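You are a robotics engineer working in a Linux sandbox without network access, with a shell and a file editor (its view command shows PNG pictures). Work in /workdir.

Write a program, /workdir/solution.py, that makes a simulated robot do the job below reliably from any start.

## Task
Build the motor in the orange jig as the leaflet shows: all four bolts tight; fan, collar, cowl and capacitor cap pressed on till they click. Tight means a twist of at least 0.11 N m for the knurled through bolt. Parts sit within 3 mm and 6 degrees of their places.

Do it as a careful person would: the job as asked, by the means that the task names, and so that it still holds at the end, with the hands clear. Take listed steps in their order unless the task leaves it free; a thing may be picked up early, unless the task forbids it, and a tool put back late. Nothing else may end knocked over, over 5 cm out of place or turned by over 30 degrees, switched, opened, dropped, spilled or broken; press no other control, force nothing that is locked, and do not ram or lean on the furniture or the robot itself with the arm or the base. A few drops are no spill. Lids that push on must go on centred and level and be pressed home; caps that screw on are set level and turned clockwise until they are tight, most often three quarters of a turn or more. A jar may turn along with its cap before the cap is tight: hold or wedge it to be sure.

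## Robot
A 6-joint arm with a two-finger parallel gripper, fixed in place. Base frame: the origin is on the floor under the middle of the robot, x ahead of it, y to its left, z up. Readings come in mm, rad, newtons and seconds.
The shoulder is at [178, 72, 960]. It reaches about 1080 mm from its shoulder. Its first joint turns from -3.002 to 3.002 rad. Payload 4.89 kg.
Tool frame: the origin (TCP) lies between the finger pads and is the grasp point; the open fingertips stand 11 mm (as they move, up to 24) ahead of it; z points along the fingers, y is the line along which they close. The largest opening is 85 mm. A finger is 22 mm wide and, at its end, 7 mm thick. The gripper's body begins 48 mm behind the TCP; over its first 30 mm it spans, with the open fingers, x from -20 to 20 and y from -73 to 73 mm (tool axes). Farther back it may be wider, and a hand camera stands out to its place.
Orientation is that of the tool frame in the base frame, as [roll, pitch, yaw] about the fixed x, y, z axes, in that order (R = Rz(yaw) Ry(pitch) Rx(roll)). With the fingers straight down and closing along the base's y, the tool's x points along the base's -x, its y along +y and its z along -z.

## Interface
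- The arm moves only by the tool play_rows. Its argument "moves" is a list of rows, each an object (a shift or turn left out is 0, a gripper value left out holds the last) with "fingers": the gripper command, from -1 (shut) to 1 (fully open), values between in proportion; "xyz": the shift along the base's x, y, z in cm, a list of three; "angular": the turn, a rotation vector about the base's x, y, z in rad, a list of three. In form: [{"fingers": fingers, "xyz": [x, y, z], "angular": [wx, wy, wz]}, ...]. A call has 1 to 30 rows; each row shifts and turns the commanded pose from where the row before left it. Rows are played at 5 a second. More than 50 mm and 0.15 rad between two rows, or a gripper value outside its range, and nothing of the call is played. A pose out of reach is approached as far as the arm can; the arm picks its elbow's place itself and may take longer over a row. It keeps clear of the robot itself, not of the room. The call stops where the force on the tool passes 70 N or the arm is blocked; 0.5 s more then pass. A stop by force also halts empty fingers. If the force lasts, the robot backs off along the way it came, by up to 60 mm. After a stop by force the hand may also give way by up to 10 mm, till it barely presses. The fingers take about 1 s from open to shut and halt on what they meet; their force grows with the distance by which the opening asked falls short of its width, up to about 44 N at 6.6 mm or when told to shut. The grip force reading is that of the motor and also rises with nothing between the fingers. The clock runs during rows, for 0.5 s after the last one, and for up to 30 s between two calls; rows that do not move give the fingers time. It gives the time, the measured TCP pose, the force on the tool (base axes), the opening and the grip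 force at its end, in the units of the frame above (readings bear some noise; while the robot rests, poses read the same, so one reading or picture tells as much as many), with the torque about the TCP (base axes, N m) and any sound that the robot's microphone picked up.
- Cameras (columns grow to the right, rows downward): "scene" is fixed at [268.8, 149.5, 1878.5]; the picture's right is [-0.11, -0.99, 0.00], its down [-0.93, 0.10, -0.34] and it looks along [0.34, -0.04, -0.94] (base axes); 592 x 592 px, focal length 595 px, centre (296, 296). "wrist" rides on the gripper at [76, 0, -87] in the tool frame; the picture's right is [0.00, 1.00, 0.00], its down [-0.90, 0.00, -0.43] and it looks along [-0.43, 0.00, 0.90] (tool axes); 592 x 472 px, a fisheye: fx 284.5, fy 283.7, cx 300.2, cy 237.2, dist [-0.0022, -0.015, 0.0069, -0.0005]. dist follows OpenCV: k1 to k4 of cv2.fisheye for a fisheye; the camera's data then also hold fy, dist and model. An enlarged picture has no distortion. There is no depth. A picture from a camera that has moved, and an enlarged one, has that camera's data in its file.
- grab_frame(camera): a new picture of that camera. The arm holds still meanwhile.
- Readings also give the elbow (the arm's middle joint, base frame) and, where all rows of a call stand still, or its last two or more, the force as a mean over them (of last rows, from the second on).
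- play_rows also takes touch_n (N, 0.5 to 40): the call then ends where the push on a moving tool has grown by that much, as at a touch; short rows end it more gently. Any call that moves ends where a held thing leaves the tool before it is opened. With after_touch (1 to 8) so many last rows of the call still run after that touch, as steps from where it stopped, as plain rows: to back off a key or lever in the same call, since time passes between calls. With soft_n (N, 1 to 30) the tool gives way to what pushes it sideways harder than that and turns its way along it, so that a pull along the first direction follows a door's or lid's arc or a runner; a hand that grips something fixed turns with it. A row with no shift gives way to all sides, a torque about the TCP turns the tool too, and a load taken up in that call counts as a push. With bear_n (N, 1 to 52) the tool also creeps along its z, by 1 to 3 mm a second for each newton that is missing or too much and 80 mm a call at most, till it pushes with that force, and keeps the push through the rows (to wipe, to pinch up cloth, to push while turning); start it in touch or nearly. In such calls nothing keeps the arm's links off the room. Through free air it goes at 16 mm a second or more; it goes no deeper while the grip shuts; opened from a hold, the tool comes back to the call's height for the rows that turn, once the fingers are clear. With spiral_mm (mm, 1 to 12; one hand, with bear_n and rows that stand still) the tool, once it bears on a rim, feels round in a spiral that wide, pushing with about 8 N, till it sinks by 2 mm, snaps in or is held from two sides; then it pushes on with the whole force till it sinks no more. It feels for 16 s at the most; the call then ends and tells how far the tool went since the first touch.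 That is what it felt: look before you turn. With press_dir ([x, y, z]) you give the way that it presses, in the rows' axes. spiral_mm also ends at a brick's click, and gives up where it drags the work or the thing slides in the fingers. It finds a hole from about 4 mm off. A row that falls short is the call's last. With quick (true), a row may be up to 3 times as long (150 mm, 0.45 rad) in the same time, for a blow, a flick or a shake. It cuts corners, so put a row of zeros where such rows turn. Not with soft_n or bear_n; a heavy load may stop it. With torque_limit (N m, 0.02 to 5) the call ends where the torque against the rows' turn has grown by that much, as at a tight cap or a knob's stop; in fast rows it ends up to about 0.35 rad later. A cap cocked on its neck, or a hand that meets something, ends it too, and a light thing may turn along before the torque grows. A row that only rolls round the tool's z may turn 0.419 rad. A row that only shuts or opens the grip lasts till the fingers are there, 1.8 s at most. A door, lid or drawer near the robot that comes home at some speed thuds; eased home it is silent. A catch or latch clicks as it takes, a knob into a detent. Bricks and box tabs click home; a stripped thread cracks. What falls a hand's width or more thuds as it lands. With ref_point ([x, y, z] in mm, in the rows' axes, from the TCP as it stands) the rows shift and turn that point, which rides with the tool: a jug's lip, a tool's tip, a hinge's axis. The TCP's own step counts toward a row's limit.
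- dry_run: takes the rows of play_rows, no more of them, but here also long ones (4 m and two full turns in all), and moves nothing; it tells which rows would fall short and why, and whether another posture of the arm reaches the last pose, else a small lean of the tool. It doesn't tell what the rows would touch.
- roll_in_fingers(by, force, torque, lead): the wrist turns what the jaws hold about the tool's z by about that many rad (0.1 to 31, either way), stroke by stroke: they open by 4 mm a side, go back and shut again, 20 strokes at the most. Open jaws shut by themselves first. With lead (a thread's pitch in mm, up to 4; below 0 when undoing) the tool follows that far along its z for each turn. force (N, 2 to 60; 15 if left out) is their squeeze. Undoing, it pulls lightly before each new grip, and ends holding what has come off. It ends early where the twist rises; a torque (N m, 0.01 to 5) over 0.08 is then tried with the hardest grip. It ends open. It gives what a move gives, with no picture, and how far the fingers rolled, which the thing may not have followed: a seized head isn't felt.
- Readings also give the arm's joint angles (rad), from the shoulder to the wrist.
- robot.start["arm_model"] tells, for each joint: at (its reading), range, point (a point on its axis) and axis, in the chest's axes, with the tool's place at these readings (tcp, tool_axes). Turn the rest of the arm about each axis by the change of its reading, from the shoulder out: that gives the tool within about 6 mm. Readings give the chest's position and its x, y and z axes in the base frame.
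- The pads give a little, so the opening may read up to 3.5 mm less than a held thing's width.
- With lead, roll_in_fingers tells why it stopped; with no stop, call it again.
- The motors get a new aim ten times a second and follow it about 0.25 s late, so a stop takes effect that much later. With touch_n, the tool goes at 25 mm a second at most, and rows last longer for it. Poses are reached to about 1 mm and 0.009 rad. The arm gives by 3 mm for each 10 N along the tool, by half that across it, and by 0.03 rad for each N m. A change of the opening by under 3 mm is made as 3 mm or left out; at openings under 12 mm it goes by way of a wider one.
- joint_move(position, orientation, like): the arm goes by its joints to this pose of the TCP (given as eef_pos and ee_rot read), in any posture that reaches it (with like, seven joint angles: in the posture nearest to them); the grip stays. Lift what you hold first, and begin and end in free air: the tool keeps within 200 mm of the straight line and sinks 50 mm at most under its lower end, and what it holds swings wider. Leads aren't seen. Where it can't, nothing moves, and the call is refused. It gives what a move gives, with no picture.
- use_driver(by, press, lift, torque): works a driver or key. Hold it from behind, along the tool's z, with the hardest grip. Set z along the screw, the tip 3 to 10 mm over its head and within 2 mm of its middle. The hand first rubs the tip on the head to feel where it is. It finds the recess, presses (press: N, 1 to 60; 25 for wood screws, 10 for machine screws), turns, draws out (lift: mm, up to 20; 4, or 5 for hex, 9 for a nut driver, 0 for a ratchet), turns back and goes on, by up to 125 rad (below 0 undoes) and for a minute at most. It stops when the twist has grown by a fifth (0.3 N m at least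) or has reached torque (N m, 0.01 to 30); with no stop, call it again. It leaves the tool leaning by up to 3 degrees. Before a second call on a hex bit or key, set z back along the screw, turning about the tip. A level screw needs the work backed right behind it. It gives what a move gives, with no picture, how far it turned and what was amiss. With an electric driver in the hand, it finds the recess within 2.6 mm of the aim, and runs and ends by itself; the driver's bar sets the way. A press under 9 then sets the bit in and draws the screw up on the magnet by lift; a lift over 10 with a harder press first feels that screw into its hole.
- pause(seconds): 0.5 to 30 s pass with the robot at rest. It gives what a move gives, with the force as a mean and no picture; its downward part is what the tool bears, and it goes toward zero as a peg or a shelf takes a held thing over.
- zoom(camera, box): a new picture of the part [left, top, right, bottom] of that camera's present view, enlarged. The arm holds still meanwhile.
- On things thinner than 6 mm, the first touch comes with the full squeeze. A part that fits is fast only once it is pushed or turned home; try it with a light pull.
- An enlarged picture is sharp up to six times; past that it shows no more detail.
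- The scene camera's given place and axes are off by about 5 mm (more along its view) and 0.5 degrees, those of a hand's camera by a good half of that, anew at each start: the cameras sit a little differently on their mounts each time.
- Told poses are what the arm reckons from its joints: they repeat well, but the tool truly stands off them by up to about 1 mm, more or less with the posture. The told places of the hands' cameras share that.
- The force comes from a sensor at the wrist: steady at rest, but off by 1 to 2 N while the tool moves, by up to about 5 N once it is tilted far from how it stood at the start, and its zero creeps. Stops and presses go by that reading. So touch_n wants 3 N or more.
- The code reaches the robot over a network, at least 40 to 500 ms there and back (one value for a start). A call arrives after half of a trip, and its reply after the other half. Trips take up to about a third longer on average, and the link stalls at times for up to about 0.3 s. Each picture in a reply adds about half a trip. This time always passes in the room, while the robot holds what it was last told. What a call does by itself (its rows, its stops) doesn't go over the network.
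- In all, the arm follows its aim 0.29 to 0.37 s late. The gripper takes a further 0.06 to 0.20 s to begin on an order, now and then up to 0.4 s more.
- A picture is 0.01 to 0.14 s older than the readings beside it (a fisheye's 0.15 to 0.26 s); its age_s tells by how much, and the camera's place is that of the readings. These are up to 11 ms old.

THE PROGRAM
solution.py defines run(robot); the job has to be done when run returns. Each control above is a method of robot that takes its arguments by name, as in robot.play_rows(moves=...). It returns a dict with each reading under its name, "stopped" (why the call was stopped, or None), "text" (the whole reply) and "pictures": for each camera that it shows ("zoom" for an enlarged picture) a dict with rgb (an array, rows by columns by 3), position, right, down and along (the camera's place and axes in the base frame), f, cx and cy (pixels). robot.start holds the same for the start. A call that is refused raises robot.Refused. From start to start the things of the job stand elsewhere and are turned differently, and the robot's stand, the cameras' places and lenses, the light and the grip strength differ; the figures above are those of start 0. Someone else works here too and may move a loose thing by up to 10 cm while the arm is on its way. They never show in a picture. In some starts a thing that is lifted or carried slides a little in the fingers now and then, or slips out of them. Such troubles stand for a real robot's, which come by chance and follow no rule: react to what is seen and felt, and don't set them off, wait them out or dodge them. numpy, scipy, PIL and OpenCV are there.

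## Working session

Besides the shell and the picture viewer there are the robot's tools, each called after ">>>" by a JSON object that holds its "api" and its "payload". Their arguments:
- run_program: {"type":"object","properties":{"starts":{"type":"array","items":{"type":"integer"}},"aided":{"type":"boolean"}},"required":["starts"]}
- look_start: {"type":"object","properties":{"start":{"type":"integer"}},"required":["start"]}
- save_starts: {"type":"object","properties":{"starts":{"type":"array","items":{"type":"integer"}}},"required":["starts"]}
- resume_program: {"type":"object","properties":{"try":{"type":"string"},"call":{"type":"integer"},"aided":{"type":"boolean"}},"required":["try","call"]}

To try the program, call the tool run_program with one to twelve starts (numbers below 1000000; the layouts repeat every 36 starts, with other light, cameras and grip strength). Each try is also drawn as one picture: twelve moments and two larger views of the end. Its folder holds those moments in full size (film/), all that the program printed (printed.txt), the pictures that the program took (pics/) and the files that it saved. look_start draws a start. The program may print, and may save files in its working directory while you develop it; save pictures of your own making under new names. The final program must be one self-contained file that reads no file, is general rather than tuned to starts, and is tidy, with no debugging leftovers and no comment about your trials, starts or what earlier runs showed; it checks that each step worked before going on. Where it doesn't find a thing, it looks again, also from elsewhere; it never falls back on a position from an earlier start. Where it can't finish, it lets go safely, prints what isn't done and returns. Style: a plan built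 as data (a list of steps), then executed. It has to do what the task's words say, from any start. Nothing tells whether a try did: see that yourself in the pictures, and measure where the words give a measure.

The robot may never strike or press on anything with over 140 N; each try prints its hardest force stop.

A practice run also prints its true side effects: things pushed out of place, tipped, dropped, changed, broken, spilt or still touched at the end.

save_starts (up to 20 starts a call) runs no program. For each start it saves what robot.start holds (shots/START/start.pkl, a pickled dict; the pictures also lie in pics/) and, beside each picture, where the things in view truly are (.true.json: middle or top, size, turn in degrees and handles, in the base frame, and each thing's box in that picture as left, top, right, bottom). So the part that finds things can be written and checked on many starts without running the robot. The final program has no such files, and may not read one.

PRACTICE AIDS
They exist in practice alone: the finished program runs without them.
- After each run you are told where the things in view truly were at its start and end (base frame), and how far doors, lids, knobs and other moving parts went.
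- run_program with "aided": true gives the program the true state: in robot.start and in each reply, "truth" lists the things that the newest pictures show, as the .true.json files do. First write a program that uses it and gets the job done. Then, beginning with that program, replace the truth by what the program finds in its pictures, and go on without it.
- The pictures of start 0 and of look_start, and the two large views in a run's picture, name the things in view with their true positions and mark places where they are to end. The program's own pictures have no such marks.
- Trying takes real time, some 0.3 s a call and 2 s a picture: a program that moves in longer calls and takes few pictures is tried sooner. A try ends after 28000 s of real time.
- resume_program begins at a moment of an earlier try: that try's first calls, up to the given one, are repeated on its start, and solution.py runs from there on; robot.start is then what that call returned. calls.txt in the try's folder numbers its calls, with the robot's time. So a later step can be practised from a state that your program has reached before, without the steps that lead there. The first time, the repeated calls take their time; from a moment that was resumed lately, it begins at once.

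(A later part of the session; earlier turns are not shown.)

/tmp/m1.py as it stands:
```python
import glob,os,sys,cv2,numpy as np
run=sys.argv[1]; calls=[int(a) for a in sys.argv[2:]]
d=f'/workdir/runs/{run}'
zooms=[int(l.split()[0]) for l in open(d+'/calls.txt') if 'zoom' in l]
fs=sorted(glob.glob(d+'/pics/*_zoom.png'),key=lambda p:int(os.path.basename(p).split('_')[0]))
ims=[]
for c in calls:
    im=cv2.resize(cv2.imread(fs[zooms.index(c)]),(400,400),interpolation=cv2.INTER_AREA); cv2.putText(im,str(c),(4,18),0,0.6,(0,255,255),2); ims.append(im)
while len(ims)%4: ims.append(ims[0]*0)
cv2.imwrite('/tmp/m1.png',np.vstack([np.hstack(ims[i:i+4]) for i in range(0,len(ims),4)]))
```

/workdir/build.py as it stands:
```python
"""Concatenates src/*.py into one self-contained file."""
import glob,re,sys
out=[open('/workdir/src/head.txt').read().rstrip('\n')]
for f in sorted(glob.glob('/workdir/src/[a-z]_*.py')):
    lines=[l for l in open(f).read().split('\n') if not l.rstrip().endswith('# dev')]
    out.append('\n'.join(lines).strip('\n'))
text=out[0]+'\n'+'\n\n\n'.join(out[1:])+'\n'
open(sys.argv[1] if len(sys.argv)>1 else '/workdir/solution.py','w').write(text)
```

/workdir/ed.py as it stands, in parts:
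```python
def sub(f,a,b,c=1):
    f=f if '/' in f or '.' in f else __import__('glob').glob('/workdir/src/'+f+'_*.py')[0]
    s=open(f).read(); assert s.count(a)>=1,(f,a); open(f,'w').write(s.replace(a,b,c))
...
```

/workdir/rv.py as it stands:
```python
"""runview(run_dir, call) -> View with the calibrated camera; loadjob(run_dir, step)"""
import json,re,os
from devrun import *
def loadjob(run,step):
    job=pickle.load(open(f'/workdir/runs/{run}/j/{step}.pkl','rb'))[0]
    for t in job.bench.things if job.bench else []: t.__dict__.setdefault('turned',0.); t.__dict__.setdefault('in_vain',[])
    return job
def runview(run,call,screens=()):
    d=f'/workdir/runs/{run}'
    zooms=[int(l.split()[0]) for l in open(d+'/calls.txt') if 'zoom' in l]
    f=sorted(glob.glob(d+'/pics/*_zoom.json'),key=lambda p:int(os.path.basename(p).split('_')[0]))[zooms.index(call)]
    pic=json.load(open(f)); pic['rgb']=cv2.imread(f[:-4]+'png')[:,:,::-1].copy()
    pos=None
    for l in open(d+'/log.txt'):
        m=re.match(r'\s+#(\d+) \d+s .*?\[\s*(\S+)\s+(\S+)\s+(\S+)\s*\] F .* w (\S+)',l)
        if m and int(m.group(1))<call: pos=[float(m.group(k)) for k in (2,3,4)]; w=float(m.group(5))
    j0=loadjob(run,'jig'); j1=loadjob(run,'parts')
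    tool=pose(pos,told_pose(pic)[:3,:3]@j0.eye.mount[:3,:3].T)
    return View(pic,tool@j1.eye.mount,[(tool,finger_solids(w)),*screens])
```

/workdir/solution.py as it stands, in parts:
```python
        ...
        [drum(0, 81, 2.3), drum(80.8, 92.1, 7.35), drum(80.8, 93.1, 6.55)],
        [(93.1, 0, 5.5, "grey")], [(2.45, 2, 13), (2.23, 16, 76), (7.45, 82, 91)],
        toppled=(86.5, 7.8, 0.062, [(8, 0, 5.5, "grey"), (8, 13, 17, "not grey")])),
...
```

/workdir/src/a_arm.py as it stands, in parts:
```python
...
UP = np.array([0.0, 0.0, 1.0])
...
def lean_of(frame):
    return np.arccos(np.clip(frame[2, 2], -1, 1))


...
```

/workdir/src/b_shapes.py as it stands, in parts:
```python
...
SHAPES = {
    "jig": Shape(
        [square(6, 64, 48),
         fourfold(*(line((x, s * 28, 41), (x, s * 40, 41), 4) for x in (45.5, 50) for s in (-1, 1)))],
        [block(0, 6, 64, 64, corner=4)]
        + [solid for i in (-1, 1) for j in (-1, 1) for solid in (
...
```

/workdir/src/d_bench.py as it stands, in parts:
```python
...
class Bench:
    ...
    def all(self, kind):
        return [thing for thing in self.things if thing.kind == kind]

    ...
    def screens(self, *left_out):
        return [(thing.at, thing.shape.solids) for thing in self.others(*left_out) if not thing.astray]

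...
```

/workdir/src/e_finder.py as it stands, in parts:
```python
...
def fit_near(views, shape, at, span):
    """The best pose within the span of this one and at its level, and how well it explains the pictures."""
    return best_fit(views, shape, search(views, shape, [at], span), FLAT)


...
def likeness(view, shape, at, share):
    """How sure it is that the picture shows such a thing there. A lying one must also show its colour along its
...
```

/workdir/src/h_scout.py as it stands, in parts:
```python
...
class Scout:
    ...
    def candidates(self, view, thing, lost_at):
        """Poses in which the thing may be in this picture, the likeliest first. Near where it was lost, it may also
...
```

View /tmp/a.png

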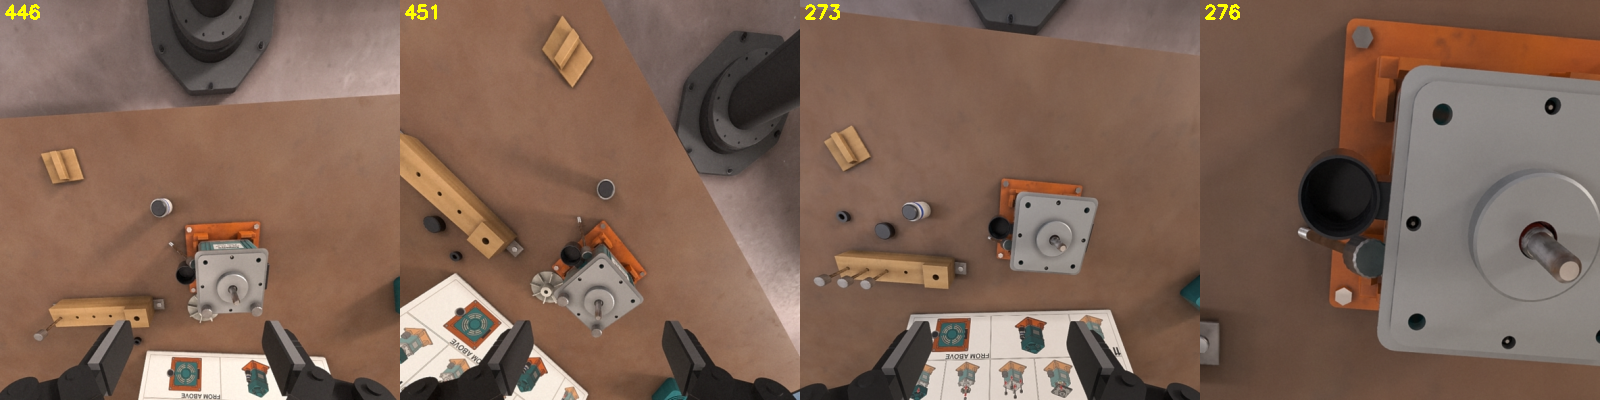

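```bash
cd /workdir && cat t36.py t37.py | head -50; python3 /tmp/m1.py 051_start365 399 404 409 && sed -n 518,526p runs/051_start365/log.txt | cut -c1-140
```

```text
from audit import *
job,step=pickle.load(open(f'/tmp/case_{sys.argv[1]}.pkl','rb')); b,h,arm=job.bench,job.hands,job.arm
arm.robot=Robot(); arm.note=lambda r:r; job.troubles=(Trouble,)
S.update(job=job,hits=[],out=[],notes=[],step=step.name)
t,seats=job.part_and_seats(step); O=b.others(t)
def where():
    hull=np.pad(apply(t.at,t.shape.hull()),((0,0),(0,1)))
    print(t.kind,apply(inverse(b.frame),t.middle).round(),(inverse(b.frame)@t.at)[:3,2].round(2),[(o.kind,round(float(b.room(hull,[o],120)))) for o in O if b.room(hull,[o],120)<120])
Hands.note=lambda s,*a:(print('   ',a),where())
where(); i_job.TRIES=int(sys.argv[2]); print(job.do(step),S['out']); where()
if t.loose:
  for style in SIDE_STYLES:
    G=[(h.merit(g,t.at,O),g) for g in h.grasps(t,*style)]; ok=[g for m,g in sorted(G,key=lambda i:-i[0]) if m>0]
    print(style,len(ok),'seat',[round(max(h.merit(g,shifted(s,step.release*UP),O) for s in seats),1) for g in ok[:4]])
from audit import *
job,step=pickle.load(open(f'/tmp/case_2005.pkl','rb')); b,h,arm=job.bench,job.hands,job.arm
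t,seats=job.part_and_seats(step); O=b.others(t)
spot=apply(b.frame,[-150,180,0]); out=np.arctan2(*(spot-arm.shoulder)[1::-1])
def why(g,at):
    tool=at@g.hand; balls=h.swept(g.balls,[backed(tool,k) for k in APPROACH])
    return dict(tilt=round(tilt_of(tool),2),reach=arm.reaches(tool),roll=round(arm.roll(tool),2),gap=round(b.room(balls,O,6).min(),1),shut=round(b.room(carried(g.pads,[tool]),O,1).min(),1),head=round(b.headroom(balls).min(),1))
for turned in (-1.83,-1.31,1.31,1.83):
    at=on_its_side(t.shape,spot,out+turned)
    for p in (0.785,0.95):
        g=min(h.grasps(t,p,0),key=lambda g:tilt_of(at@g.hand)+g.drawback*.01)
        print(turned,p,round(h.merit(g,at,O),1),why(g,at))
for p in (0.6,0.785,0.95):
  for grip in SIDE_GRIPS['collar']:
    g=Grasp(0,p,*grip); s=max(seats,key=lambda s:(h.merit(g,shifted(s,5*UP),O),why(g,shifted(s,5*UP))['gap'])); print('seat',p,grip,round(h.merit(g,shifted(s,5*UP),O),1),why(g,shifted(s,5*UP)))
   ** dropped on purpose at [600.78 445.31  22.3 ]
!! bolt 4: a part slipped out of the fingers
      #395 892s pause {'seconds': 1.0} [600.9 445.7 869. ] F [-0.8, 0.0, 0.2] w 0.0  
      #396 894s play_  [600.9 445.7 869. ] F [-0.7, -0.1, 0.3] w 24.0  
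      #397 896s play_  [601.  445.7 941.3] F [-0.6, -0.1, 0.6] w 24.0  
      #398 898s play_  [ 610.   447.  1001.1] F [-1.0, 0.6, 1.4] w 85.2  
   #400 scan bolt: moved [-2.76  0.26 -0.  ] [ 0.  -0.   2.1] share 0.61 at [689.1 726.2  11.4] ERR [ 99.6 123.5 -73.2] tilt 0
   #401 scan bolt: moved [-1.05 -0.81 -0.  ] [-0. -0. -1.] share 0.28 at [731.5 458.8  11.4] ERR [100.7  48.4 -31.2] tilt 0
   #402 scan bolt: moved [-1.9  -2.43 -0.  ] [ 0.  -0.   0.7] share 0.46 at [799.3 762.7  54.4] ERR [204.7 161.7 -30.2] tilt 0
```

View /tmp/m1.png

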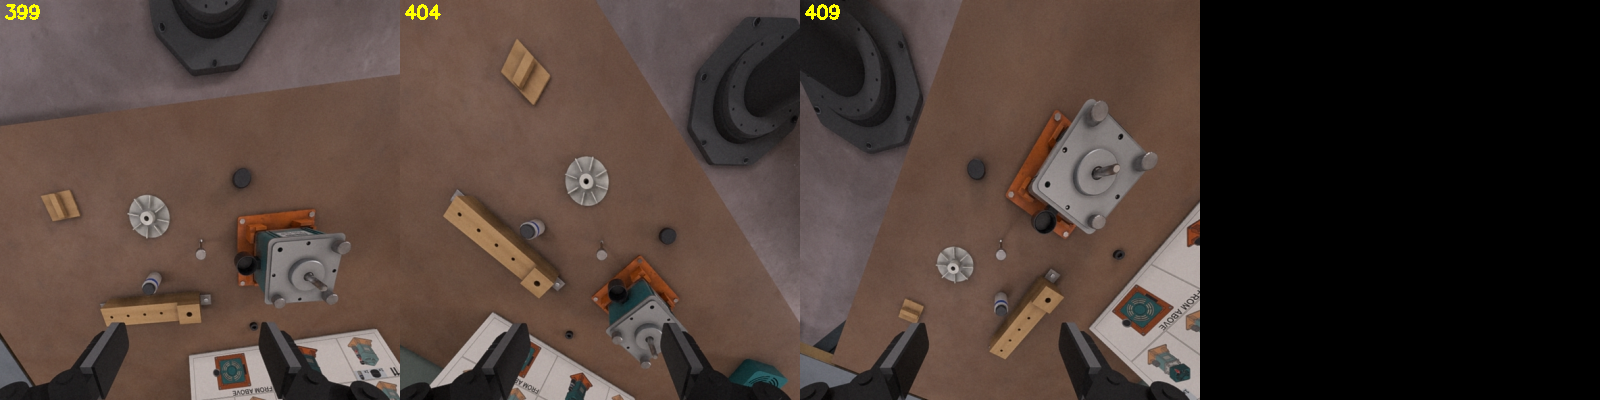

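```bash
cd /workdir && cat ed.py | head -20; cat > t43.py <<'E'
from rv import *
run='051_start365'
job=loadjob(run,'bolt_4'); b=job.bench; sc=job.scout
t=min((x for x in b.all('bolt') if x.loose),key=lambda x:0); b.things.remove(t); t.astray=True
lost=np.array([600.8,445.3,b.table+68])
for col in ([(93.1,0,5.5,'grey')],[(93.1,0,5.5,'grey'),(93.1,11,15,'not grey')]):
    SHAPES['bolt'].colours=col
    for call in (399,404,409):
        v=runview(run,call,b.screens()); t0=time.time()
        c=sc.candidates(v,t,lost)
        print(len(col),call,[((a[:3,3]-b.table*UP).round().tolist(),round(float(lean_of(a)),1),round(float(likeness(v,t.shape,a,fit_near([v],t.shape,a,2)[1])),2)) for a in c],round(time.time()-t0,1))
E
python3 t43.py
```

```text
def sub(f,a,b,c=1):
    f=f if '/' in f or '.' in f else __import__('glob').glob('/workdir/src/'+f+'_*.py')[0]
    s=open(f).read(); assert s.count(a)>=1,(f,a); open(f,'w').write(s.replace(a,b,c))
def between(f,a,b,new):
    f=f if '/' in f or '.' in f else __import__('glob').glob('/workdir/src/'+f+'_*.py')[0]
    s=open(f).read(); i=s.index(a); j=s.index(b,i) if b else len(s); open(f,'w').write(s[:i]+new+s[j:])
1 399 [([695.0, 724.0, 11.0], 1.5, 0.79), ([737.0, 463.0, 11.0], 1.5, 0.67), ([812.0, 760.0, 54.0], 1.5, 0.67)] 5.8
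1 404 [([393.0, 384.0, 2.0], 1.5, 0.63), ([169.0, 613.0, 2.0], 1.5, 0.53), ([732.0, 456.0, 11.0], 1.5, 0.61)] 4.8
1 409 [([731.0, 732.0, 54.0], 1.5, 0.51), ([730.0, 5.0, 2.0], 1.5, 0.59), ([716.0, 715.0, 11.0], 1.5, 0.63)] 5.6
2 399 [([601.0, 446.0, -0.0], 0.0, 0.74), ([695.0, 724.0, 11.0], 1.5, 0.79), ([737.0, 463.0, 11.0], 1.5, 0.67)] 6.1
2 404 [([601.0, 446.0, -0.0], 0.0, 0.83), ([393.0, 384.0, 2.0], 1.5, 0.63), ([535.0, 593.0, 52.0], 0.0, 0.74)] 5.1
2 409 [([601.0, 446.0, -0.0], 0.0, 0.76), ([731.0, 732.0, 54.0], 1.5, 0.51), ([730.0, 5.0, 2.0], 1.5, 0.59)] 6.0
```

```bash
cd /workdir && python3 - <<'E'
from ed import *
sub('b','''        [(93.1, 0, 5.5, "grey")], [(2.45, 2, 13), (2.23, 16, 76), (7.45, 82, 91)],''','''        [(93.1, 0, 5.5, "grey"), (93.1, 11, 15, "not grey")], [(2.45, 2, 13), (2.23, 16, 76), (7.45, 82, 91)],''')
E
python3 build.py && cp solution.py old/built_052.py && rm -rf old/src_052 && cp -r src old/src_052 && wc -l solution.py && awk 'length>120' solution.py | wc -l && grep -n -E "# dev|open\(|pickle|truth|\.note\(\"|\.seen\(|import " solution.py; python3 -m pyflakes solution.py 2>&1 | head; cd /tmp && python3 -c "
import importlib.util as u
s=u.spec_from_file_location('s','/workdir/solution.py'); m=u.module_from_spec(s); s.loader.exec_module(m); print(len(m.PLAN),'steps')"; cd /workdir; diff old/built_046.py solution.py | grep -c '^[<>]'
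df -h /workdir | tail -1; free -m | head -2
```

```text
1924 solution.py
0
6:from dataclasses import dataclass
8:import cv2
9:import numpy as np
10:from scipy.optimize import least_squares
11:from scipy.spatial.transform import Rotation
python3.13: No module named pyflakes
26 steps
39
/dev/vda        252G   21G   62G  25% /
               total        used        free      shared  buff/cache   available
Mem:            3984         469        3187          13         623        3515
```

```bash
cd /workdir && python3 - <<'E'
import ast,re,collections
s=open('solution.py').read(); t=ast.parse(s)
used=collections.Counter([n.id for n in ast.walk(t) if isinstance(n,ast.Name) and isinstance(n.ctx,ast.Load)]+[n.attr for n in ast.walk(t) if isinstance(n,ast.Attribute) and isinstance(n.ctx,ast.Load)])
defs=[n.name for n in ast.walk(t) if isinstance(n,(ast.FunctionDef,ast.ClassDef))]+[a.asname or a.name for n in ast.walk(t) if isinstance(n,(ast.Import,ast.ImportFrom)) for a in n.names]
defs+=[x.id for n in t.body if isinstance(n,ast.Assign) for x in ast.walk(n.targets[0]) if isinstance(x,ast.Name)]
defs+=[n.attr for n in ast.walk(t) if isinstance(n,ast.Attribute) and isinstance(n.ctx,ast.Store)]
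print('unused:',sorted({d for d in defs if not used[d] and not d.startswith('__')}))
for f in ast.walk(t):
    if isinstance(f,ast.FunctionDef):
        loads={n.id for n in ast.walk(f) if isinstance(n,ast.Name) and isinstance(n.ctx,ast.Load)}
        st={n.id for n in ast.walk(f) if isinstance(n,ast.Name) and isinstance(n.ctx,ast.Store)}|{a.arg for a in f.args.args}
        u=st-loads-{'_','self','step'}
        if u: print(f.name,u)
E
grep -n "least_squares" solution.py src/*.py | head; cat src/head.txt; head -12 solution.py
```

```text
unused: ['least_squares', 'leave', 'measure', 'run', 'tighten']
solution.py:10:from scipy.optimize import least_squares
src/a_arm.py:5:from scipy.optimize import least_squares
"""Builds the fan motor in the orange jig, as the leaflet shows.

The hand's camera finds every thing by its colours and measures it by fitting a model of its edges. PLAN lists the
steps; each checks its own outcome, and is tried again, with a new search for its part, if that is not right.
"""
"""Builds the fan motor in the orange jig, as the leaflet shows.

The hand's camera finds every thing by its colours and measures it by fitting a model of its edges. PLAN lists the
steps; each checks its own outcome, and is tried again, with a new search for its part, if that is not right.
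"""
from dataclasses import dataclass

import cv2
import numpy as np
from scipy.optimize import least_squares
from scipy.spatial.transform import Rotation
```

```bash
cd /workdir && sed -i '/^from scipy.optimize import least_squares$/d' src/a_arm.py && python3 build.py && cp solution.py old/built_052.py && rm -rf old/src_052 && cp -r src old/src_052 && cd /tmp && python3 -c "
import importlib.util as u
s=u.spec_from_file_location('s','/workdir/solution.py'); m=u.module_from_spec(s); s.loader.exec_module(m); print(len(m.PLAN),'steps')" && md5sum /workdir/solution.py && ls /workdir/runs | grep -E "start(39[3-9]|4[0-9][0-9])$" | wc -l
```

```text
26 steps
3d51246716af16dd808150a5f95597e1  /workdir/solution.py
0
```

>>> {"api": "run_program", "payload": {"starts": [396,397,398,399,400,401,402,403,404,405,406,407], "aided": false}}

```text
start 396: the program ran to its end; ended at 1202 s after 654 calls; force stops 0; side effects: none; picture: runs/052_start396/film.png
truly, at the start (base frame, mm): front end shield middle [555.0, 239.0, 749.0], turned -123.0 degrees; ball bearing middle [782.0, 107.0, 744.0], turned 163.0 degrees; teal motor stator middle [742.0, 222.0, 777.0], turned 80.0 degrees; motor rotor middle [881.0, -272.0, 760.0], turned -8.0 degrees; brass spacer sleeve middle [782.0, -226.0, 749.0], turned -174.0 degrees; ball bearing middle [599.0, -10.0, 744.0], turned 15.0 degrees; red fibre washer middle [521.0, -300.0, 755.0], turned -75.0 degrees; rear end shield middle [556.0, 500.0, 750.0], turned -27.0 degrees; white run capacitor middle [635.0, -345.0, 767.0], turned -75.0 degrees; knurled through bolt middle [710.0, -146.0, 790.0], turned -90.0 degrees; knurled through bolt middle [710.0, -178.0, 790.0], turned -90.0 degrees; knurled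 through bolt middle [710.0, -210.0, 790.0], turned -90.0 degrees; knurled through bolt middle [710.0, -242.0, 790.0], turned -90.0 degrees; white cooling fan middle [556.0, -172.0, 751.0], turned 92.0 degrees; black fan collar middle [702.0, -5.0, 744.0], turned 35.0 degrees; teal fan cowl middle [712.0, 501.0, 769.0], turned -25.0 degrees
truly, at the end (base frame, mm): front end shield middle [620.0, 70.0, 783.0], turned 180.0 degrees; ball bearing middle [620.0, 70.0, 858.0], turned 164.0 degrees; teal motor stator middle [621.0, 58.0, 819.0], turned -90.0 degrees; motor rotor middle [620.0, 70.0, 826.0], turned 83.0 degrees; brass spacer sleeve middle [621.0, 70.0, 844.0], turned -137.0 degrees; red fibre washer middle [620.0, 52.0, 842.0], turned 39.0 degrees; rear end shield middle [556.0, 500.0, 750.0], turned -27.0 degrees; white run capacitor middle [635.0, -345.0, 767.0], turned -75.0 degrees; knurled through bolt middle [710.0, -146.0, 790.0], turned -90.0 degrees; knurled through bolt middle [710.0, -178.0, 790.0], turned -90.0 degrees; knurled through bolt middle [710.0, -210.0, 790.0], turned -90.0 degrees; knurled through bolt middle [710.0, -242.0, 790.0], turned -90.0 degrees; white cooling fan middle [556.0, -172.0, 751.0], turned 92.0 degrees; black fan collar middle [702.0, -5.0, 744.0], turned 35.0 degrees; teal fan cowl middle [712.0, 501.0, 769.0], turned -25.0 degrees; black capacitor cap middle [630.0, -60.0, 747.0], turned -5.0 degrees
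sleeve: the sleeve is not where it was
washer: a part slipped out of the fingers
washer: not to be seen: washer
washer: not to be seen: washer
washer: not to be seen: washer
washer: not to be seen: washer
washer: not to be seen: washer
washer: not to be seen: washer
Not done: washer, rear shield, bolt 1, bolt 2, bolt 3, bolt 4, bolt 1 tight, bolt 3 tight, bolt 2 tight, bolt 4 tight, fan, collar, cowl, capacitor, capacitor cap, hands clear

start 397: the program ran to its end; ended at 1421 s after 533 calls; force stops 0; side effects: none; picture: runs/052_start397/film.png
truly, at the start (base frame, mm): front end shield middle [312.0, 525.0, 749.0], turned -60.0 degrees; ball bearing middle [347.0, 610.0, 744.0], turned 49.0 degrees; teal motor stator middle [442.0, 708.0, 777.0], turned 55.0 degrees; motor rotor middle [589.0, 352.0, 760.0], turned 115.0 degrees; brass spacer sleeve middle [857.0, 438.0, 749.0], turned 61.0 degrees; ball bearing middle [666.0, 573.0, 744.0], turned 36.0 degrees; red fibre washer middle [738.0, 279.0, 755.0], turned -56.0 degrees; rear end shield middle [182.0, 691.0, 750.0], turned -39.0 degrees; white run capacitor middle [684.0, 189.0, 767.0], turned -62.0 degrees; knurled through bolt middle [711.0, 434.0, 790.0], turned -45.0 degrees; knurled through bolt middle [734.0, 412.0, 790.0], turned -45.0 degrees; knurled through bolt middle [757.0, 389.0, 790.0], turned -45.0 degrees; knurled through bolt middle [779.0, 366.0, 790.0], turned -45.0 degrees; white cooling fan middle [434.0, 360.0, 751.0], turned -45.0 degrees; black fan collar middle [474.0, 426.0, 744.0], turned -10.0 degrees; teal fan cowl middle [309.0, 821.0, 769.0], turned -119.0 degrees
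truly, at the end (base frame, mm): front end shield middle [495.0, 523.0, 783.0], turned -45.0 degrees; teal motor stator middle [503.0, 515.0, 819.0], turned -45.0 degrees; rear end shield middle [495.0, 523.0, 860.0], turned -45.0 degrees; white run capacitor middle [540.0, 479.0, 818.0], turned 71.0 degrees; knurled through bolt middle [542.0, 524.0, 824.0], turned 12.0 degrees; knurled through bolt middle [495.0, 570.0, 824.0], turned -7.0 degrees; knurled through bolt middle [448.0, 523.0, 824.0], turned 4.0 degrees; knurled through bolt middle [495.0, 477.0, 824.0], turned -166.0 degrees; white cooling fan middle [495.0, 523.0, 884.0], turned -30.0 degrees; teal fan cowl middle [495.0, 523.0, 882.0], turned -135.0 degrees; black capacitor cap middle [540.0, 479.0, 846.0], turned 37.0 degrees; washer rest middle [738.0, 279.0, 747.0], turned -56.0 degrees; motor leaflet middle [695.0, 805.0, 873.0], turned -42.0 degrees
bolt 4: a part slipped out of the fingers
The motor is built.

start 398: the program ran to its end; ended at 1705 s after 762 calls; force stops 0; side effects: none; picture: runs/052_start398/film.png
truly, at the start (base frame, mm): front end shield middle [195.0, 552.0, 749.0], turned -23.0 degrees; ball bearing middle [531.0, 398.0, 744.0], turned -77.0 degrees; teal motor stator middle [368.0, 637.0, 777.0], turned -141.0 degrees; motor rotor middle [756.0, 184.0, 760.0], turned 180.0 degrees; brass spacer sleeve middle [310.0, 377.0, 749.0], turned 90.0 degrees; ball bearing middle [784.0, 491.0, 744.0], turned -70.0 degrees; red fibre washer middle [534.0, 228.0, 755.0], turned -58.0 degrees; rear end shield middle [241.0, 732.0, 750.0], turned 76.0 degrees; white run capacitor middle [440.0, 333.0, 767.0], turned 81.0 degrees; knurled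 through bolt middle [641.0, 434.0, 790.0], turned -45.0 degrees; knurled through bolt middle [663.0, 412.0, 790.0], turned -45.0 degrees; knurled through bolt middle [686.0, 389.0, 790.0], turned -45.0 degrees; knurled through bolt middle [709.0, 366.0, 790.0], turned -45.0 degrees; white cooling fan middle [617.0, 308.0, 751.0], turned 14.0 degrees; black fan collar middle [502.0, 646.0, 744.0], turned -86.0 degrees; teal fan cowl middle [208.0, 937.0, 769.0], turned 51.0 degrees
truly, at the end (base frame, mm): 
front shield: a part slipped out of the fingers
front bearing: a part slipped out of the fingers
front bearing: a part slipped out of the fingers
rotor upright in the rack: the rotor does not go in
rear bearing: the bearing is not where it was
rear bearing: not to be seen: bearing
rear bearing: not to be seen: bearing
rear bearing: not to be seen: bearing
rear bearing: not to be seen: bearing
rear bearing: not to be seen: bearing
rear bearing: not to be seen: bearing
Not done: rear bearing, washer, rear shield, bolt 1, bolt 2, bolt 3, bolt 4, bolt 1 tight, bolt 3 tight, bolt 2 tight, bolt 4 tight, fan, collar, cowl, capacitor, capacitor cap, hands clear

start 399: the program ran to its end; ended at 1190 s after 440 calls; force stops 0; side effects: none; picture: runs/052_start399/film.png
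truly, at the start (base frame, mm): front end shield middle [308.0, 516.0, 749.0], turned 133.0 degrees; ball bearing middle [442.0, 392.0, 744.0], turned -148.0 degrees; teal motor stator middle [448.0, 587.0, 777.0], turned -52.0 degrees; motor rotor middle [655.0, 168.0, 760.0], turned -109.0 degrees; brass spacer sleeve middle [606.0, 395.0, 749.0], turned -17.0 degrees; ball bearing middle [678.0, 352.0, 744.0], turned 94.0 degrees; red fibre washer middle [591.0, 203.0, 755.0], turned -40.0 degrees; rear end shield middle [267.0, 649.0, 750.0], turned -165.0 degrees; white run capacitor middle [531.0, 354.0, 767.0], turned 18.0 degrees; knurled through bolt middle [747.0, 399.0, 790.0], turned -45.0 degrees; knurled through bolt middle [769.0, 376.0, 790.0], turned -45.0 degrees; knurled through bolt middle [792.0, 354.0, 790.0], turned -45.0 degrees; knurled through bolt middle [815.0, 331.0, 790.0], turned -45.0 degrees; white cooling fan middle [629.0, 536.0, 751.0], turned -60.0 degrees; black fan collar middle [795.0, 480.0, 744.0], turned 125.0 degrees; teal fan cowl middle [308.0, 821.0, 769.0], turned 69.0 degrees
truly, at the end (base frame, mm): front end shield middle [530.0, 488.0, 783.0], turned 135.0 degrees; teal motor stator middle [539.0, 481.0, 819.0], turned -45.0 degrees; rear end shield middle [531.0, 488.0, 860.0], turned 135.0 degrees; knurled through bolt middle [577.0, 488.0, 824.0], turned -13.0 degrees; knurled through bolt middle [530.0, 535.0, 824.0], turned 4.0 degrees; knurled through bolt middle [484.0, 488.0, 824.0], turned -9.0 degrees; knurled through bolt middle [530.0, 442.0, 824.0], turned -52.0 degrees; white cooling fan middle [531.0, 489.0, 884.0], turned 166.0 degrees; teal fan cowl middle [531.0, 488.0, 882.0], turned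 45.0 degrees; black capacitor cap middle [576.0, 444.0, 846.0], turned 116.0 degrees; washer rest middle [591.0, 203.0, 747.0], turned -40.0 degrees; motor leaflet middle [744.0, 737.0, 873.0], turned -50.0 degrees
The motor is built.

start 400: the program ran to its end; ended at 1207 s after 444 calls; force stops 0; side effects: none; picture: runs/052_start400/film.png
truly, at the start (base frame, mm): front end shield middle [358.0, 458.0, 749.0], turned 20.0 degrees; ball bearing middle [702.0, 530.0, 744.0], turned -140.0 degrees; teal motor stator middle [371.0, 734.0, 777.0], turned 151.0 degrees; motor rotor middle [591.0, 585.0, 760.0], turned -52.0 degrees; brass spacer sleeve middle [835.0, 381.0, 749.0], turned 102.0 degrees; ball bearing middle [476.0, 388.0, 744.0], turned 152.0 degrees; red fibre washer middle [714.0, 298.0, 755.0], turned -79.0 degrees; rear end shield middle [156.0, 676.0, 750.0], turned -73.0 degrees; white run capacitor middle [675.0, 380.0, 767.0], turned -177.0 degrees; knurled through bolt middle [711.0, 434.0, 790.0], turned -45.0 degrees; knurled through bolt middle [734.0, 412.0, 790.0], turned -45.0 degrees; knurled through bolt middle [757.0, 389.0, 790.0], turned -45.0 degrees; knurled through bolt middle [779.0, 366.0, 790.0], turned -45.0 degrees; white cooling fan middle [448.0, 614.0, 751.0], turned -127.0 degrees; black fan collar middle [570.0, 292.0, 744.0], turned -14.0 degrees; teal fan cowl middle [266.0, 861.0, 769.0], turned 131.0 degrees
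truly, at the end (base frame, mm): front end shield middle [495.0, 523.0, 783.0], turned 44.0 degrees; teal motor stator middle [503.0, 515.0, 819.0], turned -45.0 degrees; rear end shield middle [495.0, 523.0, 860.0], turned -135.0 degrees; white run capacitor middle [540.0, 479.0, 818.0], turned -58.0 degrees; knurled through bolt middle [542.0, 523.0, 824.0], turned -12.0 degrees; knurled through bolt middle [495.0, 570.0, 824.0], turned -5.0 degrees; knurled through bolt middle [448.0, 524.0, 824.0], turned 5.0 degrees; knurled through bolt middle [495.0, 476.0, 824.0], turned -49.0 degrees; white cooling fan middle [495.0, 523.0, 884.0], turned -37.0 degrees; teal fan cowl middle [495.0, 523.0, 882.0], turned 135.0 degrees; black capacitor cap middle [540.0, 479.0, 846.0], turned 101.0 degrees; washer rest middle [714.0, 298.0, 747.0], turned -79.0 degrees; motor leaflet middle [755.0, 739.0, 873.0], turned -48.0 degrees
room in the jig: the rotor is not where it was
The motor is built.

start 401: the program ran to its end; ended at 1126 s after 389 calls; force stops 0; side effects: none; picture: runs/052_start401/film.png
truly, at the start (base frame, mm): front end shield middle [372.0, 898.0, 749.0], turned -150.0 degrees; ball bearing middle [782.0, 375.0, 744.0], turned 31.0 degrees; teal motor stator middle [406.0, 706.0, 777.0], turned 88.0 degrees; motor rotor middle [891.0, 337.0, 760.0], turned -26.0 degrees; brass spacer sleeve middle [565.0, 459.0, 749.0], turned 133.0 degrees; ball bearing middle [750.0, 276.0, 744.0], turned 103.0 degrees; red fibre washer middle [703.0, 231.0, 755.0], turned -41.0 degrees; rear end shield middle [426.0, 506.0, 750.0], turned 134.0 degrees; white run capacitor middle [712.0, 423.0, 767.0], turned 147.0 degrees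; knurled through bolt middle [747.0, 470.0, 790.0], turned -45.0 degrees; knurled through bolt middle [769.0, 447.0, 790.0], turned -45.0 degrees; knurled through bolt middle [792.0, 424.0, 790.0], turned -45.0 degrees; knurled through bolt middle [815.0, 402.0, 790.0], turned -45.0 degrees; white cooling fan middle [625.0, 354.0, 751.0], turned 164.0 degrees; black fan collar middle [669.0, 652.0, 744.0], turned -33.0 degrees; teal fan cowl middle [218.0, 776.0, 769.0], turned -109.0 degrees
truly, at the end (base frame, mm): front end shield middle [531.0, 559.0, 783.0], turned -136.0 degrees; teal motor stator middle [538.0, 551.0, 819.0], turned -46.0 degrees; rear end shield middle [531.0, 559.0, 860.0], turned 134.0 degrees; white run capacitor middle [575.0, 514.0, 818.0], turned -108.0 degrees; knurled through bolt middle [577.0, 558.0, 824.0], turned -2.0 degrees; knurled through bolt middle [531.0, 605.0, 824.0], turned -7.0 degrees; knurled through bolt middle [484.0, 559.0, 824.0], turned 1.0 degrees; knurled through bolt middle [530.0, 512.0, 824.0], turned -53.0 degrees; white cooling fan middle [530.0, 559.0, 884.0], turned -167.0 degrees; teal fan cowl middle [531.0, 559.0, 882.0], turned -135.0 degrees; black capacitor cap middle [575.0, 514.0, 846.0], turned -135.0 degrees; motor leaflet middle [726.0, 804.0, 873.0], turned -40.0 degrees
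The motor is built.

start 402: the program ran to its end; ended at 1333 s after 445 calls; force stops 0; side effects: none; picture: runs/052_start402/film.png
truly, at the start (base frame, mm): front end shield middle [212.0, 623.0, 749.0], turned -120.0 degrees; ball bearing middle [538.0, 416.0, 744.0], turned -101.0 degrees; teal motor stator middle [460.0, 667.0, 777.0], turned -75.0 degrees; motor rotor middle [485.0, 505.0, 766.0], turned -35.0 degrees; brass spacer sleeve middle [703.0, 152.0, 749.0], turned 98.0 degrees; ball bearing middle [598.0, 473.0, 744.0], turned 0.0 degrees; red fibre washer middle [653.0, 185.0, 755.0], turned -60.0 degrees; rear end shield middle [181.0, 879.0, 750.0], turned -136.0 degrees; white run capacitor middle [678.0, 409.0, 767.0], turned 16.0 degrees; knurled through bolt middle [711.0, 434.0, 790.0], turned -45.0 degrees; knurled through bolt middle [734.0, 412.0, 790.0], turned -45.0 degrees; knurled through bolt middle [757.0, 389.0, 790.0], turned -45.0 degrees; knurled through bolt middle [779.0, 366.0, 790.0], turned -45.0 degrees; white cooling fan middle [646.0, 318.0, 751.0], turned 29.0 degrees; black fan collar middle [583.0, 624.0, 744.0], turned 48.0 degrees; teal fan cowl middle [313.0, 746.0, 769.0], turned -21.0 degrees
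truly, at the end (base frame, mm): front end shield middle [495.0, 523.0, 783.0], turned -135.0 degrees; teal motor stator middle [504.0, 516.0, 819.0], turned -45.0 degrees; rear end shield middle [496.0, 523.0, 860.0], turned -135.0 degrees; white run capacitor middle [541.0, 479.0, 818.0], turned 106.0 degrees; knurled through bolt middle [542.0, 523.0, 824.0], turned -17.0 degrees; knurled through bolt middle [495.0, 570.0, 824.0], turned 14.0 degrees; knurled through bolt middle [449.0, 523.0, 824.0], turned -4.0 degrees; knurled through bolt middle [495.0, 477.0, 824.0], turned -45.0 degrees; white cooling fan middle [496.0, 523.0, 884.0], turned 59.0 degrees; teal fan cowl middle [496.0, 523.0, 882.0], turned -45.0 degrees; black capacitor cap middle [541.0, 479.0, 846.0], turned -50.0 degrees; motor leaflet middle [656.0, 771.0, 873.0], turned -41.0 degrees; washer rest middle [653.0, 185.0, 747.0], turned -60.0 degrees
The motor is built.

start 403: the program ran to its end; ended at 1146 s after 417 calls; force stops 0; side effects: none; picture: runs/052_start403/film.png
truly, at the start (base frame, mm): front end shield middle [307.0, 594.0, 749.0], turned 12.0 degrees; ball bearing middle [651.0, 260.0, 744.0], turned 85.0 degrees; teal motor stator middle [376.0, 745.0, 777.0], turned 96.0 degrees; motor rotor middle [605.0, 654.0, 760.0], turned -162.0 degrees; brass spacer sleeve middle [769.0, 504.0, 749.0], turned 168.0 degrees; ball bearing middle [688.0, 548.0, 744.0], turned 100.0 degrees; red fibre washer middle [539.0, 243.0, 755.0], turned -57.0 degrees; rear end shield middle [164.0, 728.0, 750.0], turned -19.0 degrees; white run capacitor middle [657.0, 604.0, 767.0], turned 129.0 degrees; knurled through bolt middle [676.0, 470.0, 790.0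], turned -45.0 degrees; knurled through bolt middle [699.0, 447.0, 790.0], turned -45.0 degrees; knurled through bolt middle [721.0, 424.0, 790.0], turned -45.0 degrees; knurled through bolt middle [744.0, 402.0, 790.0], turned -45.0 degrees; white cooling fan middle [766.0, 305.0, 751.0], turned 5.0 degrees; black fan collar middle [515.0, 623.0, 744.0], turned -107.0 degrees; teal fan cowl middle [314.0, 943.0, 769.0], turned -152.0 degrees
truly, at the end (base frame, mm): front end shield middle [460.0, 559.0, 783.0], turned 45.0 degrees; teal motor stator middle [467.0, 551.0, 819.0], turned -45.0 degrees; rear end shield middle [459.0, 559.0, 860.0], turned -45.0 degrees; white run capacitor middle [504.0, 515.0, 818.0], turned -127.0 degrees; knurled through bolt middle [506.0, 559.0, 824.0], turned 18.0 degrees; knurled through bolt middle [459.0, 605.0, 824.0], turned -1.0 degrees; knurled through bolt middle [413.0, 559.0, 824.0], turned 3.0 degrees; knurled through bolt middle [460.0, 512.0, 824.0], turned -35.0 degrees; white cooling fan middle [460.0, 559.0, 884.0], turned 34.0 degrees; teal fan cowl middle [459.0, 559.0, 882.0], turned -135.0 degrees; black capacitor cap middle [504.0, 515.0, 846.0], turned -7.0 degrees; motor leaflet middle [691.0, 774.0, 873.0], turned -48.0 degrees; washer rest middle [539.0, 243.0, 747.0], turned -57.0 degrees
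The motor is built.

start 404: the program ran to its end; ended at 1273 s after 495 calls; force stops 0; side effects: none; picture: runs/052_start404/film.png
truly, at the start (base frame, mm): front end shield middle [455.0, 592.0, 749.0], turned -18.0 degrees; ball bearing middle [726.0, 348.0, 744.0], turned -161.0 degrees; teal motor stator middle [537.0, 713.0, 777.0], turned -62.0 degrees; motor rotor middle [536.0, 381.0, 760.0], turned -178.0 degrees; brass spacer sleeve middle [684.0, 539.0, 749.0], turned 141.0 degrees; ball bearing middle [660.0, 308.0, 744.0], turned -70.0 degrees; red fibre washer middle [785.0, 226.0, 755.0], turned -56.0 degrees; rear end shield middle [307.0, 668.0, 750.0], turned 169.0 degrees; white run capacitor middle [416.0, 428.0, 767.0], turned -88.0 degrees; knurled through bolt middle [782.0, 434.0, 790.0], turned -45.0 degrees; knurled through bolt middle [805.0, 412.0, 790.0], turned -45.0 degrees; knurled through bolt middle [827.0, 389.0, 790.0], turned -45.0 degrees; knurled through bolt middle [850.0, 366.0, 790.0], turned -45.0 degrees; white cooling fan middle [858.0, 177.0, 751.0], turned -42.0 degrees; black fan collar middle [784.0, 356.0, 744.0], turned 47.0 degrees; teal fan cowl middle [360.0, 821.0, 769.0], turned 132.0 degrees
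truly, at the end (base frame, mm): front end shield middle [566.0, 524.0, 783.0], turned -45.0 degrees; teal motor stator middle [574.0, 516.0, 819.0], turned -45.0 degrees; rear end shield middle [566.0, 524.0, 860.0], turned 135.0 degrees; white run capacitor middle [611.0, 479.0, 818.0], turned 67.0 degrees; knurled through bolt middle [612.0, 523.0, 824.0], turned -16.0 degrees; knurled through bolt middle [566.0, 570.0, 824.0], turned -10.0 degrees; knurled through bolt middle [519.0, 524.0, 824.0], turned 19.0 degrees; knurled through bolt middle [565.0, 477.0, 824.0], turned -113.0 degrees; white cooling fan middle [566.0, 524.0, 884.0], turned -13.0 degrees; teal fan cowl middle [566.0, 524.0, 882.0], turned 135.0 degrees; black capacitor cap middle [611.0, 479.0, 846.0], turned 117.0 degrees; motor leaflet middle [748.0, 809.0, 873.0], turned -48.0 degrees; washer rest middle [785.0, 226.0, 747.0], turned -56.0 degrees
front shield: a part slipped out of the fingers
rear shield: the rear shield is not where it was
bolt 4: a part slipped out of the fingers
capacitor: a part slipped out of the fingers
The motor is built.

start 405: the program ran to its end; ended at 1190 s after 425 calls; force stops 0; side effects: none; picture: runs/052_start405/film.png
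truly, at the start (base frame, mm): front end shield middle [496.0, -344.0, 749.0], turned 7.0 degrees; ball bearing middle [452.0, -830.0, 744.0], turned 41.0 degrees; teal motor stator middle [644.0, -367.0, 777.0], turned 47.0 degrees; motor rotor middle [325.0, -500.0, 760.0], turned 21.0 degrees; brass spacer sleeve middle [296.0, -599.0, 749.0], turned 80.0 degrees; ball bearing middle [523.0, -726.0, 744.0], turned 169.0 degrees; red fibre washer middle [184.0, -682.0, 755.0], turned -161.0 degrees; rear end shield middle [726.0, -207.0, 750.0], turned -136.0 degrees; white run capacitor middle [261.0, -563.0, 767.0], turned 32.0 degrees; knurled through bolt middle [399.0, -747.0, 790.0], turned -135.0 degrees; knurled through bolt middle [376.0, -769.0, 790.0], turned -135.0 degrees; knurled through bolt middle [354.0, -792.0, 790.0], turned -135.0 degrees; knurled through bolt middle [331.0, -815.0, 790.0], turned -135.0 degrees; white cooling fan middle [202.0, -854.0, 751.0], turned -82.0 degrees; black fan collar middle [589.0, -615.0, 744.0], turned 65.0 degrees; teal fan cowl middle [867.0, -316.0, 769.0], turned -98.0 degrees
truly, at the end (base frame, mm): front end shield middle [489.0, -530.0, 783.0], turned -45.0 degrees; teal motor stator middle [481.0, -538.0, 819.0], turned -135.0 degrees; rear end shield middle [489.0, -530.0, 860.0], turned -135.0 degrees; white run capacitor middle [444.0, -574.0, 818.0], turned 166.0 degrees; knurled through bolt middle [489.0, -577.0, 824.0], turned -113.0 degrees; knurled through bolt middle [535.0, -530.0, 824.0], turned -107.0 degrees; knurled through bolt middle [489.0, -484.0, 824.0], turned -99.0 degrees; knurled through bolt middle [442.0, -530.0, 824.0], turned -143.0 degrees; white cooling fan middle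 [489.0, -530.0, 884.0], turned -52.0 degrees; teal fan cowl middle [489.0, -530.0, 882.0], turned -135.0 degrees; black capacitor cap middle [444.0, -574.0, 846.0], turned -104.0 degrees; washer rest middle [184.0, -682.0, 747.0], turned -161.0 degrees; motor leaflet middle [730.0, -765.0, 873.0], turned -135.0 degrees
washer: the washer is not on its seat
The motor is built.

start 406: the program ran to its end; ended at 1298 s after 470 calls; force stops 0; side effects: none; picture: runs/052_start406/film.png
truly, at the start (base frame, mm): front end shield middle [158.0, 565.0, 749.0], turned 116.0 degrees; ball bearing middle [347.0, 474.0, 744.0], turned 18.0 degrees; teal motor stator middle [309.0, 636.0, 777.0], turned 26.0 degrees; motor rotor middle [695.0, 202.0, 760.0], turned 80.0 degrees; brass spacer sleeve middle [492.0, 257.0, 749.0], turned 124.0 degrees; ball bearing middle [593.0, 284.0, 744.0], turned 98.0 degrees; red fibre washer middle [572.0, 172.0, 755.0], turned -50.0 degrees; rear end shield middle [83.0, 733.0, 750.0], turned -84.0 degrees; white run capacitor middle [630.0, 323.0, 767.0], turned 91.0 degrees; knurled through bolt middle [641.0, 434.0, 790.0], turned -45.0 degrees; knurled through bolt middle [663.0, 412.0, 790.0], turned -45.0 degrees; knurled through bolt middle [686.0, 389.0, 790.0], turned -45.0 degrees; knurled through bolt middle [709.0, 366.0, 790.0], turned -45.0 degrees; white cooling fan middle [391.0, 387.0, 751.0], turned 150.0 degrees; black fan collar middle [657.0, 519.0, 744.0], turned 38.0 degrees; teal fan cowl middle [359.0, 874.0, 769.0], turned -128.0 degrees
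truly, at the end (base frame, mm): front end shield middle [424.0, 524.0, 783.0], turned 135.0 degrees; teal motor stator middle [432.0, 516.0, 819.0], turned -45.0 degrees; rear end shield middle [424.0, 524.0, 860.0], turned -135.0 degrees; white run capacitor middle [469.0, 480.0, 818.0], turned -151.0 degrees; knurled through bolt middle [471.0, 524.0, 824.0], turned 15.0 degrees; knurled through bolt middle [424.0, 570.0, 824.0], turned 0.0 degrees; knurled through bolt middle [378.0, 524.0, 824.0], turned 6.0 degrees; knurled through bolt middle [424.0, 477.0, 824.0], turned -11.0 degrees; white cooling fan middle [424.0, 524.0, 884.0], turned 166.0 degrees; teal fan cowl middle [424.0, 524.0, 882.0], turned -135.0 degrees; black capacitor cap middle [469.0, 480.0, 846.0], turned 171.0 degrees; motor leaflet middle [681.0, 740.0, 873.0], turned -47.0 degrees; washer rest middle [572.0, 172.0, 747.0], turned -50.0 degrees
front bearing: the bearing is not where it was
stator: a part slipped out of the fingers
The motor is built.

start 407: the program ran to its end; ended at 1259 s after 484 calls; force stops 0; side effects: none; picture: runs/052_start407/film.png
truly, at the start (base frame, mm): front end shield middle [343.0, 434.0, 749.0], turned 138.0 degrees; ball bearing middle [602.0, 446.0, 744.0], turned -52.0 degrees; teal motor stator middle [384.0, 652.0, 777.0], turned 165.0 degrees; motor rotor middle [830.0, 204.0, 760.0], turned 156.0 degrees; brass spacer sleeve middle [725.0, 445.0, 749.0], turned -13.0 degrees; ball bearing middle [494.0, 265.0, 744.0], turned -58.0 degrees; red fibre washer middle [541.0, 171.0, 755.0], turned -49.0 degrees; rear end shield middle [148.0, 683.0, 750.0], turned -151.0 degrees; white run capacitor middle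 [802.0, 324.0, 767.0], turned -115.0 degrees; knurled through bolt middle [711.0, 363.0, 790.0], turned -45.0 degrees; knurled through bolt middle [734.0, 341.0, 790.0], turned -45.0 degrees; knurled through bolt middle [757.0, 318.0, 790.0], turned -45.0 degrees; knurled through bolt middle [779.0, 296.0, 790.0], turned -45.0 degrees; white cooling fan middle [629.0, 294.0, 751.0], turned 165.0 degrees; black fan collar middle [758.0, 402.0, 744.0], turned -143.0 degrees; teal fan cowl middle [327.0, 862.0, 769.0], turned -114.0 degrees
truly, at the end (base frame, mm): front end shield middle [495.0, 453.0, 783.0], turned 135.0 degrees; teal motor stator middle [503.0, 445.0, 819.0], turned -45.0 degrees; rear end shield middle [496.0, 453.0, 860.0], turned 135.0 degrees; knurled through bolt middle [542.0, 453.0, 824.0], turned -18.0 degrees; knurled through bolt middle [495.0, 499.0, 824.0], turned -10.0 degrees; knurled through bolt middle [449.0, 453.0, 824.0], turned -12.0 degrees; knurled through bolt middle [495.0, 406.0, 824.0], turned -50.0 degrees; white cooling fan middle [496.0, 453.0, 884.0], turned -180.0 degrees; teal fan cowl middle [496.0, 453.0, 882.0], turned -135.0 degrees; black capacitor cap middle [540.0, 408.0, 846.0], turned 179.0 degrees; motor leaflet middle [730.0, 647.0, 873.0], turned -47.0 degrees; washer rest middle [541.0, 171.0, 747.0], turned -49.0 degrees
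cowl: a part slipped out of the fingers
The motor is built.
```

```bash
cd /workdir && md5sum solution.py old/built_052.py
ls runs/052_start398 runs/052_start398/film; cat runs/052_start398/printed.txt | head -8; wc -l runs/052_start39[68]/calls.txt; head -5 runs/052_start398/calls.txt
```

```text
3d51246716af16dd808150a5f95597e1  solution.py
3d51246716af16dd808150a5f95597e1  old/built_052.py
runs/052_start398:
calls.txt
film
film.png
pics
printed.txt
solution.py

runs/052_start398/film:
00_0s.png
01_47s.png
02_115s.png
03_169s.png
04_257s.png
05_400s.png
06_558s.png
07_866s.png
08_1019s.png
09_1197s.png
10_1474s.png
11_1705s.png
front shield: a part slipped out of the fingers
front bearing: a part slipped out of the fingers
front bearing: a part slipped out of the fingers
rotor upright in the rack: the rotor does not go in
rear bearing: the bearing is not where it was
rear bearing: not to be seen: bearing
rear bearing: not to be seen: bearing
rear bearing: not to be seen: bearing
  654 runs/052_start396/calls.txt
  762 runs/052_start398/calls.txt
 1416 total
1 7.5 s play_rows
2 7.9 s zoom
3 11.9 s play_rows
4 12.3 s zoom
5 16.9 s play_rows
```

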